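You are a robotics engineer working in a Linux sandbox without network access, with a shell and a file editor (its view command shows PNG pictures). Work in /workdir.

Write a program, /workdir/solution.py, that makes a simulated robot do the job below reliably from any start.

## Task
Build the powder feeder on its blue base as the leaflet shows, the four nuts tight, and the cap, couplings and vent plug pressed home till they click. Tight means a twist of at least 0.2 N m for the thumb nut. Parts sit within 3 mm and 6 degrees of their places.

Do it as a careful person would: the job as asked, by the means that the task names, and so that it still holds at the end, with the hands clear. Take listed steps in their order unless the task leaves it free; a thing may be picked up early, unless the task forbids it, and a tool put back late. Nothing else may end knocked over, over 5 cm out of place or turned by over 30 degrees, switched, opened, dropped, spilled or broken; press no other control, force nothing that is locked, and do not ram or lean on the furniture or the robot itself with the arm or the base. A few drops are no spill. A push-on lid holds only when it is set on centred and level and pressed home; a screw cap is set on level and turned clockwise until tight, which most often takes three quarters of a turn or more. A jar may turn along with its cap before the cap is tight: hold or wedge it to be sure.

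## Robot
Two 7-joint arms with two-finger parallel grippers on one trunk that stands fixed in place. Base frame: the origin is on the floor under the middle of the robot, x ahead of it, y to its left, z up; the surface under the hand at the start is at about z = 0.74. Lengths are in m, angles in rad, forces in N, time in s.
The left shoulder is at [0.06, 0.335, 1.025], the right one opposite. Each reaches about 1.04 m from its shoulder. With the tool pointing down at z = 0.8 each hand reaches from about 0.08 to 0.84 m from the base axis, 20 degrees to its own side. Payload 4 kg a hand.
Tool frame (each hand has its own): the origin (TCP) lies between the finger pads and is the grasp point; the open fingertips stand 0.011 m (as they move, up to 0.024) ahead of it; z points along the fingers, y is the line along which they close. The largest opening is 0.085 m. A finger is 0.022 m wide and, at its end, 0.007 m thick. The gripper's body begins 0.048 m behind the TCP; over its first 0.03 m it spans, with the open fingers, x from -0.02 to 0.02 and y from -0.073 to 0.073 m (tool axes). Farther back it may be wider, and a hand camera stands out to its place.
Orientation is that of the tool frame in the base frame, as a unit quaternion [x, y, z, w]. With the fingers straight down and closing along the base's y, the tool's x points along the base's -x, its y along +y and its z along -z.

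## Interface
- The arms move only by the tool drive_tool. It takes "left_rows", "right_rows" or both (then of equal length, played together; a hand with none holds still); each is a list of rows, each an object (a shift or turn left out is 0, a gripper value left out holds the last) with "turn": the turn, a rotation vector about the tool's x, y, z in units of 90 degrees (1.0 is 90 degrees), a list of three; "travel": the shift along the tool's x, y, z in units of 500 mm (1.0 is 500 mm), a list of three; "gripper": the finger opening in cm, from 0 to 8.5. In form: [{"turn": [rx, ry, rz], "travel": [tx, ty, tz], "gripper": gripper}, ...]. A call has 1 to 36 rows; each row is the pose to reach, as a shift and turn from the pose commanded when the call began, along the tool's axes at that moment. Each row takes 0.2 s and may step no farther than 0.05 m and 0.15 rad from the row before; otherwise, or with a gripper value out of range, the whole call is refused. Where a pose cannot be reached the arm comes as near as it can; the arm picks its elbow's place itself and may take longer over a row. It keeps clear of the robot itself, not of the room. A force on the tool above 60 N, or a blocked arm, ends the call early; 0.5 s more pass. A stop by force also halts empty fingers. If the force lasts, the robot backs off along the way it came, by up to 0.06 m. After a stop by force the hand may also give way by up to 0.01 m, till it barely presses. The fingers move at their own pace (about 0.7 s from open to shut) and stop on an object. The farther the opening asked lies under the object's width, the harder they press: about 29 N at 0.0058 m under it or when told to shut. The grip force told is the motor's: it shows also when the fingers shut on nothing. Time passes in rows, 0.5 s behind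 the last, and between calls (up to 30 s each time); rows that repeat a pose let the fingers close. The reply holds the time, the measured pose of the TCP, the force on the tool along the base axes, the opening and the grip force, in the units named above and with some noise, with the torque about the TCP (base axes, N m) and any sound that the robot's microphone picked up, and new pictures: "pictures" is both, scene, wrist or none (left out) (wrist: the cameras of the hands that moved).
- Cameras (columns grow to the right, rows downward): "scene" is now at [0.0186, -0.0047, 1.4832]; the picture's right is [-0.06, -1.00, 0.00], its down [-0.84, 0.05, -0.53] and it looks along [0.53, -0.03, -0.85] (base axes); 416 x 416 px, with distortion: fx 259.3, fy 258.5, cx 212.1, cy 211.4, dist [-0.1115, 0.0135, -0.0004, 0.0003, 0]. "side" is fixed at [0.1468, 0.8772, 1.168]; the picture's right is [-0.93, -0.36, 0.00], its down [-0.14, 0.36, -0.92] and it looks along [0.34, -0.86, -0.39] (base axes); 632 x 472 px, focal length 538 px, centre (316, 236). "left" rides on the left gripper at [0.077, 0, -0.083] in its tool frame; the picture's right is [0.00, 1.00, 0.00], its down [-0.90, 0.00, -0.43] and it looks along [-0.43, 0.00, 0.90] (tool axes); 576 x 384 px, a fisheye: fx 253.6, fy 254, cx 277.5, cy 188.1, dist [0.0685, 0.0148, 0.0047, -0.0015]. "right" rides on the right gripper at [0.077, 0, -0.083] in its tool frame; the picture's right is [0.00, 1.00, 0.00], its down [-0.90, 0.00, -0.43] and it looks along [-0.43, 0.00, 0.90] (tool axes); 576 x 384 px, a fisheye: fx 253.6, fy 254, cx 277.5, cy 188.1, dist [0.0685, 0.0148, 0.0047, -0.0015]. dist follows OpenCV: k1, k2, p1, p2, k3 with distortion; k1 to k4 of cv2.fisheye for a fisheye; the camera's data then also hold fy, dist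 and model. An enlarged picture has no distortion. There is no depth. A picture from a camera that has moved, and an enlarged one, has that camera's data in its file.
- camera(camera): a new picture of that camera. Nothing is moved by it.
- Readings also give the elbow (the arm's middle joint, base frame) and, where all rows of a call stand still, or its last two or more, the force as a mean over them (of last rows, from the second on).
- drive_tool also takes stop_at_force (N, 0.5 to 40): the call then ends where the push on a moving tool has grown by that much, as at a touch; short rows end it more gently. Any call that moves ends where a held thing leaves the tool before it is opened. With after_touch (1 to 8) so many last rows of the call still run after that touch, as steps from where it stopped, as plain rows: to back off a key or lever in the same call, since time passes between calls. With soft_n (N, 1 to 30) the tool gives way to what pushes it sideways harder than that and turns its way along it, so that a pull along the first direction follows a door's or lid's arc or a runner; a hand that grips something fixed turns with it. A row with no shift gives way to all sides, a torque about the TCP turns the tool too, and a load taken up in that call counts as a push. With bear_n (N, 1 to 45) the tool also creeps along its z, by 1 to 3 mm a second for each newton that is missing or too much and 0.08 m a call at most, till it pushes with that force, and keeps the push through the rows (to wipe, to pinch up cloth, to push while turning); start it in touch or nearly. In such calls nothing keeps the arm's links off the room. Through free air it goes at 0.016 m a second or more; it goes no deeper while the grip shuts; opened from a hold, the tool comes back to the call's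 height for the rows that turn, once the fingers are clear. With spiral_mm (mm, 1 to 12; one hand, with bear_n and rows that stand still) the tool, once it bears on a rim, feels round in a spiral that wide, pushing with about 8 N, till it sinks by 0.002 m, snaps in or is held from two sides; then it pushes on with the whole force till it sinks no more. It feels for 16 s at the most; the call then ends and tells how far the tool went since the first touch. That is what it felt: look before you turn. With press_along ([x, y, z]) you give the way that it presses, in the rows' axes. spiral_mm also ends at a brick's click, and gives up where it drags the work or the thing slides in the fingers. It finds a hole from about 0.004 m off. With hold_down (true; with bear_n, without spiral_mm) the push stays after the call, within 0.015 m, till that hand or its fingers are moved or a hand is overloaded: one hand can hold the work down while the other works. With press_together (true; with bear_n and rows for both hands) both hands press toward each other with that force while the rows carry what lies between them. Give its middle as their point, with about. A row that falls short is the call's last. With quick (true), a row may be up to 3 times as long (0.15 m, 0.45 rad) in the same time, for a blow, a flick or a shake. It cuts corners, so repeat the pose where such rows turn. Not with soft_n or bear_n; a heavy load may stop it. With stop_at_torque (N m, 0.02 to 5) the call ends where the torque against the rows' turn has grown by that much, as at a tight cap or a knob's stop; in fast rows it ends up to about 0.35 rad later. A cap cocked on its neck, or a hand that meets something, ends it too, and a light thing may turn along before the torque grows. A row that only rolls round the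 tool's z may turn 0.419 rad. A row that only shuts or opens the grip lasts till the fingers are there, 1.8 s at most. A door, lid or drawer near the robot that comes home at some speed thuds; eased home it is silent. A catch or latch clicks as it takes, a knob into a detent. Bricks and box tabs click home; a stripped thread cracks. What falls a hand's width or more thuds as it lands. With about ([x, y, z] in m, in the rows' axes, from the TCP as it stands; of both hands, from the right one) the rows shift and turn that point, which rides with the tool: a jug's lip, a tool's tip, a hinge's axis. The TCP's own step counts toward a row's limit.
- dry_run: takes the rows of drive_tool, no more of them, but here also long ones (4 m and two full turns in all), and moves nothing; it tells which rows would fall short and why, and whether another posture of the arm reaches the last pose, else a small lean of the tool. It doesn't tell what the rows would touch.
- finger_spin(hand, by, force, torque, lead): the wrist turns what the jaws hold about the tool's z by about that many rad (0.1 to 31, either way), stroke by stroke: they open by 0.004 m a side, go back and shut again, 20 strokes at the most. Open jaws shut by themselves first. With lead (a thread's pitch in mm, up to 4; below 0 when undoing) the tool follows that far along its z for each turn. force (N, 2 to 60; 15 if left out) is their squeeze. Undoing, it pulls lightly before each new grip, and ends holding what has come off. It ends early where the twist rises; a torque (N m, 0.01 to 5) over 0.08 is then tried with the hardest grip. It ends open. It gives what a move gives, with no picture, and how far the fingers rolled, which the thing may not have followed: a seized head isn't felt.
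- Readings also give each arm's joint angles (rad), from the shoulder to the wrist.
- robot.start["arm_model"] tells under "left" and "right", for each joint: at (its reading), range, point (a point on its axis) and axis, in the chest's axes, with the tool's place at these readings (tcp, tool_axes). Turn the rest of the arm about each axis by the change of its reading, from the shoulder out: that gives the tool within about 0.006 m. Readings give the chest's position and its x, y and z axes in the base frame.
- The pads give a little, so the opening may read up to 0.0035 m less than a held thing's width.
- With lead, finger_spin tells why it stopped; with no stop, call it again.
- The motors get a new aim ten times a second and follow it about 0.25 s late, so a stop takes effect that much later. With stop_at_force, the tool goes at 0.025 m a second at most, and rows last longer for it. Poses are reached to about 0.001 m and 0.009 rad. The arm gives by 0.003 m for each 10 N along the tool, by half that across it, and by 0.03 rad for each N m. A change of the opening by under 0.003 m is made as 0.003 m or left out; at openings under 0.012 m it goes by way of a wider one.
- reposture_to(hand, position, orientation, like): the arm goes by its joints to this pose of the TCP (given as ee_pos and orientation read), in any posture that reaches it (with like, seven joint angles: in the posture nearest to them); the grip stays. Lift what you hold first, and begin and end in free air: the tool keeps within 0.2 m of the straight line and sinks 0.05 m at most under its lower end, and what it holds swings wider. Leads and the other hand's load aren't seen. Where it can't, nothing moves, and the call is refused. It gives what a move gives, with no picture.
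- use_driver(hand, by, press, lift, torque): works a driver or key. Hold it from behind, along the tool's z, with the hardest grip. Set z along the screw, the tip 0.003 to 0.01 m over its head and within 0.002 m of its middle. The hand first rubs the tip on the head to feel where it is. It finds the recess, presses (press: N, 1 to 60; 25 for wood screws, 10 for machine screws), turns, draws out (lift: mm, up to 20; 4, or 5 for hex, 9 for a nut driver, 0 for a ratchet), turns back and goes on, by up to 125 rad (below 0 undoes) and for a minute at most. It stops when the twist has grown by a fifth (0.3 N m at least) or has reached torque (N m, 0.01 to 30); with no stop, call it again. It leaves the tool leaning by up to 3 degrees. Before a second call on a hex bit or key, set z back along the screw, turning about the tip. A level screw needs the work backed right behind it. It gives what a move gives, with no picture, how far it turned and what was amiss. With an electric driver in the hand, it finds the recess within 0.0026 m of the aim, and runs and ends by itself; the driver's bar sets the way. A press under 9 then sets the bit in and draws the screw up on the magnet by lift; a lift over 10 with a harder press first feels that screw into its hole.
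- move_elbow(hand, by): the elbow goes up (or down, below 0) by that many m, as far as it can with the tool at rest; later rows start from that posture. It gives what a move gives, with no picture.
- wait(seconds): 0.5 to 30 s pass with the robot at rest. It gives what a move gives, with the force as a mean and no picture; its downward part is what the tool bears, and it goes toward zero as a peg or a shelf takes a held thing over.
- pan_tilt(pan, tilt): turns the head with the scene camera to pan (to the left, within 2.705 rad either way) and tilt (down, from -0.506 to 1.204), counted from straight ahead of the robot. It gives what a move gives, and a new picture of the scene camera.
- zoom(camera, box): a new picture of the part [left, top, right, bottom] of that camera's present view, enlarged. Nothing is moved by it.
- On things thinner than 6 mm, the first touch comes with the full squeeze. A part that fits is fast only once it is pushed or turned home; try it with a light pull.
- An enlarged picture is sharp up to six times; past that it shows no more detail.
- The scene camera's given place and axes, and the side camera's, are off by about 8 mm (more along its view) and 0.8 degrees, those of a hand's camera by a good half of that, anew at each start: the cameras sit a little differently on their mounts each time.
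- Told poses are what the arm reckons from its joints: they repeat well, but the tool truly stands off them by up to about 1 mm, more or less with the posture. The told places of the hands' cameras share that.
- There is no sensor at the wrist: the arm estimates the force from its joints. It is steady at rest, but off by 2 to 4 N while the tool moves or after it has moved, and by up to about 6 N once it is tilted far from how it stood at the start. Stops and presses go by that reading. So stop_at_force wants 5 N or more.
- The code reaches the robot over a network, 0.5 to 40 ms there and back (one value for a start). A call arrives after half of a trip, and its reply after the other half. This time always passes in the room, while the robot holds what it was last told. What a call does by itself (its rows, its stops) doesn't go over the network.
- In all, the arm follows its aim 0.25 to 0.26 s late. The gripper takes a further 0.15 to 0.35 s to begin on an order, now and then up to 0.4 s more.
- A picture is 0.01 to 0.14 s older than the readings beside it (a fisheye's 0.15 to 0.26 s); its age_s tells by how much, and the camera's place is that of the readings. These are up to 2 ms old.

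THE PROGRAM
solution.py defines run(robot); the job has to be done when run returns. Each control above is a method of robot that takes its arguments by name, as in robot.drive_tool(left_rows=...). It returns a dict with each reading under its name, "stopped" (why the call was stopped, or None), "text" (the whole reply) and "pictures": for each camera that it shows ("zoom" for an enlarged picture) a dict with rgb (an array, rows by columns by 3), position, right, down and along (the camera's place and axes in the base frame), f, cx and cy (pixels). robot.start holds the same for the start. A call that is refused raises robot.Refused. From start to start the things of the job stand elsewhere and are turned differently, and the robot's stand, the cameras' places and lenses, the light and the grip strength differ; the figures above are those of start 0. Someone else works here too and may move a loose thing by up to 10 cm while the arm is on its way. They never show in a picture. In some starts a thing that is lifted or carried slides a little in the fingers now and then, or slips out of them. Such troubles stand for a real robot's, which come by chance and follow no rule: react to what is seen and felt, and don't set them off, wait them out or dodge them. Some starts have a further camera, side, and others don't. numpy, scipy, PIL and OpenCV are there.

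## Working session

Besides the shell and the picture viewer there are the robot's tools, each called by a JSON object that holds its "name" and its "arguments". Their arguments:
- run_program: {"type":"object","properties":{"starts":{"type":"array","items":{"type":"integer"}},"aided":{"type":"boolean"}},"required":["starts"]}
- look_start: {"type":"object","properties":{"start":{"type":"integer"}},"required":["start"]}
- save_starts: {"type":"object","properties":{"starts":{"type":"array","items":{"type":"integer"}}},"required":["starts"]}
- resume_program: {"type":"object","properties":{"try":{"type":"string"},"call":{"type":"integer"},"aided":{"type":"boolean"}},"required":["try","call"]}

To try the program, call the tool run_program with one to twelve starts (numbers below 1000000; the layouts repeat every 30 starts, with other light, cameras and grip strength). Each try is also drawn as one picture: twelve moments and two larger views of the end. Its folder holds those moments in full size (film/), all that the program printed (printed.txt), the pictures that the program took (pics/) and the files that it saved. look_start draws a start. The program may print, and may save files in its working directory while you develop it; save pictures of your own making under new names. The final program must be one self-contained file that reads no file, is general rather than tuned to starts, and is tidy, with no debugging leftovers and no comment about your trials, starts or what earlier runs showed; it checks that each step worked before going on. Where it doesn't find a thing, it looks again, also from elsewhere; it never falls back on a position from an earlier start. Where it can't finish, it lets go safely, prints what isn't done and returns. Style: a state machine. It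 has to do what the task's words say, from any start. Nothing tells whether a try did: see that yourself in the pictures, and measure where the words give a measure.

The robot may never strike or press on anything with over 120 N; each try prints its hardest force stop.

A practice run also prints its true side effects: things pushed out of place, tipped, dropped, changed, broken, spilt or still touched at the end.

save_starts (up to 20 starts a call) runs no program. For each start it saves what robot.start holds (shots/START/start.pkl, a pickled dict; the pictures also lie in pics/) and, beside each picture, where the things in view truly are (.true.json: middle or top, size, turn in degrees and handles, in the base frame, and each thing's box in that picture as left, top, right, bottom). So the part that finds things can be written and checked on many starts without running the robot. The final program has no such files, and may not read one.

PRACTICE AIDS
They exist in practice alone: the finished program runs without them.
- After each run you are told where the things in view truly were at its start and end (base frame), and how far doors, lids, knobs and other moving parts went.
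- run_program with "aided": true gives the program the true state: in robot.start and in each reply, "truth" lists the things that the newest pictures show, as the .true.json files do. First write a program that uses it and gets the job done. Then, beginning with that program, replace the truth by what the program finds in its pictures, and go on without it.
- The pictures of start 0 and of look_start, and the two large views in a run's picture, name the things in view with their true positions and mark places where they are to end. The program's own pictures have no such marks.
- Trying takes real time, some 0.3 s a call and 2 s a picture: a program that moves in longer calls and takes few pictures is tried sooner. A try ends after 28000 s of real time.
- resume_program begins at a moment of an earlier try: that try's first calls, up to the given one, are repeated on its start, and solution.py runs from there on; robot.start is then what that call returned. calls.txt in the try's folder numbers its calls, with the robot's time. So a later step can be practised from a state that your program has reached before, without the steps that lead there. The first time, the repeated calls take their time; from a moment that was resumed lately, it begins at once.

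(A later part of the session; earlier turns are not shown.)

```bash
cd /workdir && ps aux --sort=-%cpu | head -5 && wc -l src/*.py
```

```text
USER       PID %CPU %MEM    VSZ   RSS TTY      STAT START   TIME COMMAND
root      4376  0.6  0.0      0     0 ?        I    01:14   3:14 [kdamond.0]
root         1  0.5  0.3  67124 14336 ?        S<Ll Dec24   3:43 /process_api --firecracker-init --addr 0.0.0.0:2024 --max-ws-buffer-size 32768 --block-local-connections --log-vsock-port 5002 --control-vsock-port 5001 --listen-vsock-port 2024 --tcp-readiness-only --auth-required
root        15  0.0  0.0      0     0 ?        I    Dec24   0:07 [rcu_preempt]
   298 src/10_geometry.py
   131 src/20_models.py
    91 src/25_parts.py
   327 src/30_vision.py
   544 src/35_search.py
   253 src/40_arm.py
   368 src/50_planner.py
   633 src/60_job.py
  2645 total
```

```bash
cd /workdir && cat src/50_planner.py
```

```text
# ---------------------------------------------------------------------------
# Planning
# ---------------------------------------------------------------------------


class Setback(Exception):
    """A step did not go as it should."""


class Finish(enum.Enum):
    """What is done with a part once it is on its seat."""

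    PARK = enum.auto()
    SET = enum.auto()
    CLICK = enum.auto()
    RUN_DOWN = enum.auto()
    SCREW = enum.auto()


STEEPEST = {Finish.PARK: 71 * DEG, Finish.SET: 46 * DEG, Finish.CLICK: 36 * DEG}
TILTS = np.array([0, 10, -10, 18, -18, 25, -25, 30, -30, 37, -37, 45, -45, 55, 65]) * DEG
BITE, SKIM, SOCKET_DROP = 8.0, 1.5, 4.0
HOVER, BERTH, AMPLE, TALLEST_PART, FEEDER_YARD = 14.0, 14.0, 25.0, 73.0, 200.0
HOP_COST = 2.6


@dataclass(frozen=True, eq=False)
class Seat:
    """A place for a part, on a receiver or else on the table.

    The part sinks into it by entry, rests on the spot as rest tells, and is let go drop above it.
    """

    receiver: Thing
    spot: np.ndarray
    entry: float
    finish: Finish
    rest: np.ndarray = field(default_factory=frame)
    drop: float = 0.0

    @property
    def pose(self):
        return (self.spot if self.receiver is None else self.receiver.pose @ self.spot) @ self.rest

    @property
    def goal(self):
        return raised(self.pose, self.drop)

    @property
    def mouth(self):
        return place(self.goal) + self.entry * Z

    def spun(self, angle):
        return replace(self, spot=self.spot @ turn_z(angle))


@dataclass(frozen=True, eq=False)
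class Hold:
    """A part at the pose start between the fingers; held is its pose in the tool's frame."""

    width: float
    start: np.ndarray
    held: np.ndarray
    cost: float = 0.0
    rough: bool = False


@dataclass(frozen=True, eq=False)
class Hop:
    """One arm's taking of a thing and putting it on a seat."""

    cost: float
    arm: Arm = None
    thing: Thing = None
    hold: Hold = None
    seat: Seat = None

    @property
    def take(self):
        return self.thing.pose @ inverse(self.hold.held)

    @property
    def put(self):
        return self.seat.goal @ inverse(self.hold.held)


def cheapest(hops):
    return min(hops, key=lambda hop: hop.cost, default=Hop(math.inf))


def grip_lines(kind, pose):
    """Each grip, the part's pose to go with it, its line's pose, and how far its two touches lie aside."""
    for grip in kind.grips:
        spin, point = turn_z(grip.spin), shift(0, grip.offset, grip.height)
        yield (grip, pose, pose @ point @ spin, 0.0) if kind.turns else (grip, pose @ spin, pose @ spin @ point, 0.0)
    if abs(pose[2, 2]) > 0.7:
        return
    points = apply(pose, kind.model.corners)
    for yaw in np.arange(0, 180, 15) * DEG:
        local = apply(turn_z(-yaw), points)
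        near, far = (local[side * local[:, 1] > (side * local[:, 1]).max() - 0.5].mean(0) for side in (-1, 1))
        width, aside = local[:, 1].max() - local[:, 1].min(), np.linalg.norm((far - near)[::2])
        for offset in (0, -4, 4, -8, 8) if width < WIDEST - 10 and aside < 0.4 * width else ():
            line = turn_z(yaw) @ frame((near + far) / 2 + offset * X)
            yield Grip(width, 0, 0, rough=True), pose, line, aside / 2 + abs(offset)


def holds(kind, pose, seat):
    """The ways to hold a part that keep the fingertips clear where it is and on the seat."""
    steepest = 0.15 if len(kind.grips) > 2 else 0.4
    for grip, start, line, aside in grip_lines(kind, pose):
        closing, up_there = line[:3, 1], start[:3, :3] @ seat.rest[2, :3]
        if abs(closing[2]) > steepest or abs(closing @ up_there) > 0.15:
            continue
        if grip.rough and (seat.receiver or max(up_there[2], seat.rest[2, 2]) < 0.95):
            continue
        points, tip = apply(start, kind.model.corners), fingertip(grip.width)
        tips = list(itertools.product((-PAD_WIDTH / 2, PAD_WIDTH / 2), (-grip.width / 2, grip.width / 2), [tip]))
        floors = [(up, place(start) @ up + grip.floor - drop if start[:3, 2] @ up > 0.9 and grip.floor
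                   else (points @ up).min() + SKIM) for up, drop in ((up_there, seat.drop), (Z, 0.0))]
        slanted = frame(place(line)) @ swing(closing * [1, 1, 0], closing)
        for side, tilt in itertools.product((-90 * DEG, 90 * DEG), TILTS):
            tool = slanted @ pointing_down(0, math.atan2(closing[1], closing[0]) + side, tilt) @ shift(z=BITE - tip)
            for up, floor in floors:
                tool = frame(up * max(floor - (apply(tool, tips) @ up).min(), 0)) @ tool
            x, _, z = apply(inverse(tool), place(line))
            bite = min(tip - z, PAD_WIDTH / 2 - abs(x) - aside)
            if bite > -1 and tool[:3, 2] @ up_there < 0:
                weak = (max(3 - bite, 0) / 2.5) ** 2 * (3 if seat.finish is Finish.CLICK else 1)
                cost = weak + 0.5 * tilt ** 2 + 0.5 * tilt ** 4 + 20 * closing[2] ** 2 + 2 * grip.rough
                yield Hold(grip.width, start, inverse(tool) @ start, cost, grip.rough)


def gap_to(model, pose, points):
    """How near a shape comes to points, as far as it matters."""
    local = apply(inverse(pose), points)
    near = np.all((local > model.low - AMPLE) & (local < model.high + AMPLE), axis=1)
    return model.distance(local[near]).min(initial=AMPLE)


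class Planner:
    """Plans grips and ways among the things on the table, but for the one at hand, and any foreseen shapes."""

    def __init__(self, world, arms, shunned, thing=None, foreseen=()):
        self.world, self.arms, self.shunned, self.thing = world, arms, shunned, thing
        self.shapes, self.costs = [*world.shapes(thing), *foreseen], {}
        self.cloud = np.vstack([np.zeros((0, 3)), *(apply(pose, points) for model, pose in self.shapes
                                                    for points in (model.skin[0], model.corners))])

    # Room

    def room_at_work(self, tool, opening):
        """The room around a hand whose fingertips skim what they work on."""
        hand = hand_model(round(opening))
        corners = apply(tool, hand.corners)
        beside = self.cloud[self.cloud[:, 2] > corners[:, 2].min() - 0.5]
        return min(gap_to(hand, tool, beside), corners[hand.corners[:, 2] < -40, 2].min() - TABLE_Z - 2,
                   self.world.extent[1][0] - corners[:, 0].max())

    def tall_points(self):
        return KDTree(self.cloud[self.cloud[:, 2] > TABLE_Z + TALLEST_PART])

    def room_for_arm(self, arm, tool):
        distances, _ = self.tall_points.query(arm.sweep(tool), distance_upper_bound=ARM_RADIUS + AMPLE)
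        return min(distances.min() - ARM_RADIUS, AMPLE)

    def room_on_way(self, arm, tool, opening, floor=TABLE_Z):
        """The room around an arm, its hand and its load."""
        room = self.room_for_arm(arm, tool)
        hand = swept_hand(*sorted((round(opening), round(arm.opening))))
        for model, pose in [(hand, np.eye(4)), *([arm.load] if arm.load else [])]:
            corners = apply(tool @ pose, model.corners)
            near = self.cloud[self.cloud[:, 2] > corners[:, 2].min() - AMPLE]
            room = min(room, gap_to(model, tool @ pose, near), corners[:, 2].min() - floor,
                       self.world.extent[1][0] - corners[:, 0].max() + AMPLE)
        return room

    def opening_for(self, tool, width):
        """The opening that shares the room between the part and its neighbours."""
        return width + 2 * max((2, 3.5, 5, 7), key=lambda gap: min(gap, self.room_at_work(tool, width + 2 * gap)))

    def share_hidden(self, arm, tool, point, but=None):
        """How much of a point's surroundings other things hide from the camera."""
        shapes = [shape for shape in self.shapes if but is None or shape[1] is not but.pose]
        return hidden(place(tool @ arm.mount), circle(point + 2 * Z, 12, 10, fewest=8)[0], shapes).mean()

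    def dislike(self, arm, tool):
        """The cost of a pose at which the arm has failed before."""
        return sum(1.5 for other, pose in self.shunned if other is arm and apart(pose, tool) < 50)

    def hindrance(self, arm, tool, width, point, but=None):
        """The cost of working at a pose: for lack of room or sight, and for earlier failures."""
        key = (arm.side, round(width), *np.round(tool[:3, 3]), *np.round(20 * tool[:3, :3]).ravel())
        if key not in self.costs:
            room = min(self.room_at_work(tool, width + 4), 2 * (self.room_for_arm(arm, tool) - BERTH))
            self.costs[key] = math.inf
            if room > 0.8:
                blind = self.share_hidden(arm, raised(tool, 25), point, but)
                self.costs[key] = (max(12 - room, 0) / 6) ** 2 + 2 * blind + 5 * blind ** 4 + self.dislike(arm, tool)
        return self.costs[key]

    def fouls(self, hold):
        """Whether the hand would touch the thing with more than its fingers' ends."""
        points = apply(hold.held, self.thing.kind.model.skin[0])
        points = points[points[:, 2] < fingertip(hold.width) - PAD_LENGTH]
        return hand_model(round(hold.width + 4)).distance(points).min(initial=0) < 0

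    # Hops

    def hop(self, pose, seat, bound=math.inf, in_hand=None):
        """The cheapest hop of the thing from a pose, or from the hand, to a seat."""
        kind, best = self.thing.kind, Hop(bound)
        arms, options = ([in_hand.arm], [in_hand.hold]) if in_hand else (self.arms, list(holds(kind, pose, seat)))
        if not options:
            return Hop(math.inf)
        turns = kind.turns if seat.receiver and kind.turns else 24
        seats = [seat.spun(2 * math.pi * k / turns) for k in range(turns)]
        grasps = np.array([inverse(hold.held) for hold in options])
        takes = np.array([hold.start for hold in options]) @ grasps
        puts = np.array([seat.goal for seat in seats]) @ grasps[:, None]
        tilt = np.arccos(np.clip(-puts[..., 2, 2], -1, 1))
        tilt_cost = np.where(tilt < STEEPEST.get(seat.finish, 6 * DEG) + 5 * DEG * bool(in_hand),
                             (0.8 if seat.finish is Finish.PARK else 2.5) * tilt ** 2, np.inf)
        costs = np.array([tilt_cost + arm.effort(puts) + 0.1 * (arm.miss(arm.parked) < 20) for arm in arms])
        if not in_hand:
            costs += np.array([arm.effort(takes) + [hold.cost for hold in options] for arm in arms])[..., None]
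        middle = apply(pose, kind.model.middle)
        for a, h, s in zip(*np.unravel_index(np.argsort(costs, axis=None), costs.shape)):
            cost, width = costs[a, h, s], options[h].width
            if cost >= best.cost:
                break
            cost += 0 if in_hand else self.hindrance(arms[a], takes[h], width, middle)
            if cost < best.cost:
                cost += self.hindrance(arms[a], puts[h, s], width, seats[s].mouth, seat.receiver)
            if cost < best.cost and (in_hand or not self.fouls(options[h])):
                best = Hop(cost, arms[a], self.thing, options[h], seats[s])
        return best if best.arm else Hop(math.inf)

    def free_spots(self):
        """Places on the table with room for the thing, where both arms reach well."""
        free = self.world.table
        cells = np.round((self.cloud[:, :2] - GROUND[0, 0, :2]) / CELL).astype(int)
        free[tuple(np.clip(cells, 0, np.array(free.shape) - 1).T)] = False
        spare = CELL * ndimage.distance_transform_edt(free) - self.thing.kind.model.radius
        inland = CELL * ndimage.distance_transform_edt(self.world.table)
        from_feeder = np.linalg.norm((GROUND - place(self.world.base.pose))[..., :2], axis=2)
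        worth = (2 * np.minimum(spare, 55) + np.minimum(inland, 130) + np.minimum(from_feeder, FEEDER_YARD)
                 - np.linalg.norm((GROUND[..., :2] - (440, 0)) * (0.7, 0.5), axis=2))
        worth[spare < 12] = -np.inf
        spots = []
        while len(spots) < 7 and worth.max() > -np.inf:
            spots.append(GROUND[np.unravel_index(worth.argmax(), worth.shape)].astype(float))
            worth[np.linalg.norm(GROUND - spots[-1], axis=2) < 90] = -np.inf
        return spots

    def stopovers(self, pose):
        """Seats on which the thing can wait for a new grip; none on which it rests less well."""
        kind, rack = self.thing.kind, self.world.rack
        taken = [thing.middle for thing in self.world.things if thing.loose and thing is not self.thing]
        seats = [Seat(rack, socket, RACK_TOP - socket[2, 3] - SOCKET_DROP, Finish.PARK, drop=SOCKET_DROP)
                 for socket, spot in zip(kind.sockets, self.world.sockets(kind))
                 if all(np.linalg.norm((middle - place(spot))[:2]) > 25 for middle in taken)]
        rests = [rest for rest in kind.rests[kind.tippy:] if rest[2, 2] > max(pose[2, 2], -0.5) - 0.4]
        return seats + [Seat(None, level(spot), 3.0, Finish.PARK, rest) for rest in rests for spot in self.free_spots]

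    def way(self, pose, seat, hops, bound=math.inf, in_hand=None):
        """The first hop of the cheapest way to a seat, with the cost of the whole way."""
        best = self.hop(pose, seat, bound, in_hand)
        for stopover in self.stopovers(pose) if hops > 1 else ():
            left = min(best.cost, bound) - HOP_COST
            first = self.hop(pose, stopover, left, in_hand) if left > 0 else Hop(math.inf)
            if first.arm:
                rest = self.way(first.seat.pose, seat, hops - 1, left - first.cost)
                best = cheapest([best, replace(first, cost=first.cost + HOP_COST + rest.cost)])
        return best

    def aside(self, in_hand=None):
        """The cheapest hop that takes the thing to any stopover."""
        best = Hop(math.inf)
        for stopover in self.stopovers(self.thing.pose):
            best = cheapest([best, self.hop(self.thing.pose, stopover, best.cost, in_hand)])
        return best

    # Ways through the air

    def lookout(self, spot):
        """The arm and pose for a wide look at a spot of the table; None if there is none."""
        options = []
        for arm, (tilt, ahead), height in itertools.product(self.arms, ((10 * DEG, -22), (28 * DEG, 150)), (405, 470)):
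            axes = pointing_down((0, 0, 0), 0, tilt)
            pose = frame((spot[0] - ahead, spot[1], TABLE_Z + height) - apply(axes, place(TOLD_MOUNT))) @ axes
            cost = arm.effort(pose) + tilt + height / 100 + bool(arm.load) + 0.3 * (arm.outward * spot[1] < 0)
            if cost < math.inf and self.room_on_way(arm, pose, WIDEST) > BERTH:
                options.append((cost, arm, pose))
        return min(options, key=lambda option: option[0])[1:] if options else None

    def viewpoint(self, arm, tool, point, opening, but=None):
        """A pose from which the camera sees a point from another side than from the tool's pose."""
        sight, options = point - place(tool @ arm.mount), []
        for share, spin, distance in itertools.product((0, 0.5, 1), np.arange(-150, 181, 30) * DEG,
                                                       (165, 195, 230, 280, 340)):
            axes = frame(axes=(turn_z(spin) @ straightened(tool, share))[:3, :3])
            pose = frame(point - apply(axes, place(arm.mount) + distance * Z)) @ axes
            parallax = angle_between(axes[:3, 2], sight)
            options.append((0.4 * share + 0.6 * abs(spin) + distance / 120 + max(0.5 - parallax, 0) * 10, pose))
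        poses = np.array([pose for _, pose in options])
        costs = np.array([cost for cost, _ in options]) + 0.5 * arm.effort(poses)
        best, least = None, math.inf
        for cost, pose in sorted(zip(costs, poses), key=lambda option: option[0]):
            if cost < least and self.room_on_way(arm, pose, opening) > BERTH + 2:
                cost += 3 * self.share_hidden(arm, pose, point, but) + self.dislike(arm, pose)
                if cost < least:
                    best, least = pose, cost
        if best is None:
            raise Setback("there is no place to look from")
        return best

    def route(self, arm, goal, opening):
        """The lowest free way to a pose: up, across and down. It keeps ample room where it can."""
        start, goal = arm.pose, arm.within_reach(goal)
        needs = [min(BERTH, self.room_on_way(arm, end, opening) - 2.5) for end in (start, goal)]
        strain = max(1.0, arm.strain(np.array([start, goal])).max())
        roll = max(LAST_ROLL, arm.farthest_roll([start]) + 0.05)
        far = np.linalg.norm((place(goal) - place(start))[:2]) > 200
        margins = (AMPLE, TABLE_Z + far * (TALLEST_PART - BERTH)), (BERTH - 3, TABLE_Z)

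        def free(first, poses, need, floor=TABLE_Z):
            return all(self.room_on_way(arm, pose, opening, floor) >= need for pose in stepped(first, poses, 14))

        for excess, (berth, floor), height, share in itertools.product(
                (0.12, 0.7), margins, (0, 25, 55, 90, 130, 180, 240, 310), (0, 1)):
            z = height + min(start[2, 3], goal[2, 3])
            ends = [arm.within_reach(raised(end, max(z - end[2, 3], 0))) for end in (start, goal)]
            up, down = (self.leg(arm, a, b) for a, b in ((start, ends[0]), (ends[1], goal)))
            across = self.crossing(arm, ends[0], ends[1], share)
            path = up + up[-1:] + across + across[-1:] * bool(down) + down
            if (arm.strain(np.array(path)).max() < strain + excess and arm.farthest_roll(path) < roll
                    and free(ends[0], across, berth, floor) and free(start, up, needs[0])
                    and free(ends[1], down, needs[1])):
                return stepped(start, path, ROW_SHIFT + 8)
        raise Setback("there is no free way for the hand")

    def aloft(self, arm, ends):
        """Poses over two ends, high enough for a swing by the joints, and within the arm's range."""
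        line = np.linspace(place(ends[0]), place(ends[1]), 5)
        near = (np.linalg.norm((self.cloud[:, None] - line)[..., :2], axis=2) < 280).any(1)
        z = self.cloud[near, 2].max(initial=TABLE_Z + 110) + 85 + (arm.load[0].high[2] if arm.load else 0)
        found = []
        for end in ends:
            over, home = (raised(pose, max(z, end[2, 3]) - pose[2, 3]) for pose in (end, arm.parked))
            found.append(next((pose for pose in [over, *between(over, home)] if arm.strain(pose) < 0.97), home))
        return found

    @staticmethod
    def leg(arm, start, end):
        return [arm.within_reach(pose) for pose in between(start, end)] if apart(start, end) > 1 else []

    @staticmethod
    def crossing(arm, start, end, share):
        """A way that keeps the hand's roll within its range, with that share of the lean taken out."""
        a, b = straightened(start, share), straightened(end, share)
        paths = [between(start, a)[:-1] + between(a, b, extra_roll=extra)[:-1] + between(b, end)
                 for extra in (0, -2 * math.pi, 2 * math.pi)]
        return [arm.within_reach(pose) for pose in min(paths, key=arm.farthest_roll)]
```

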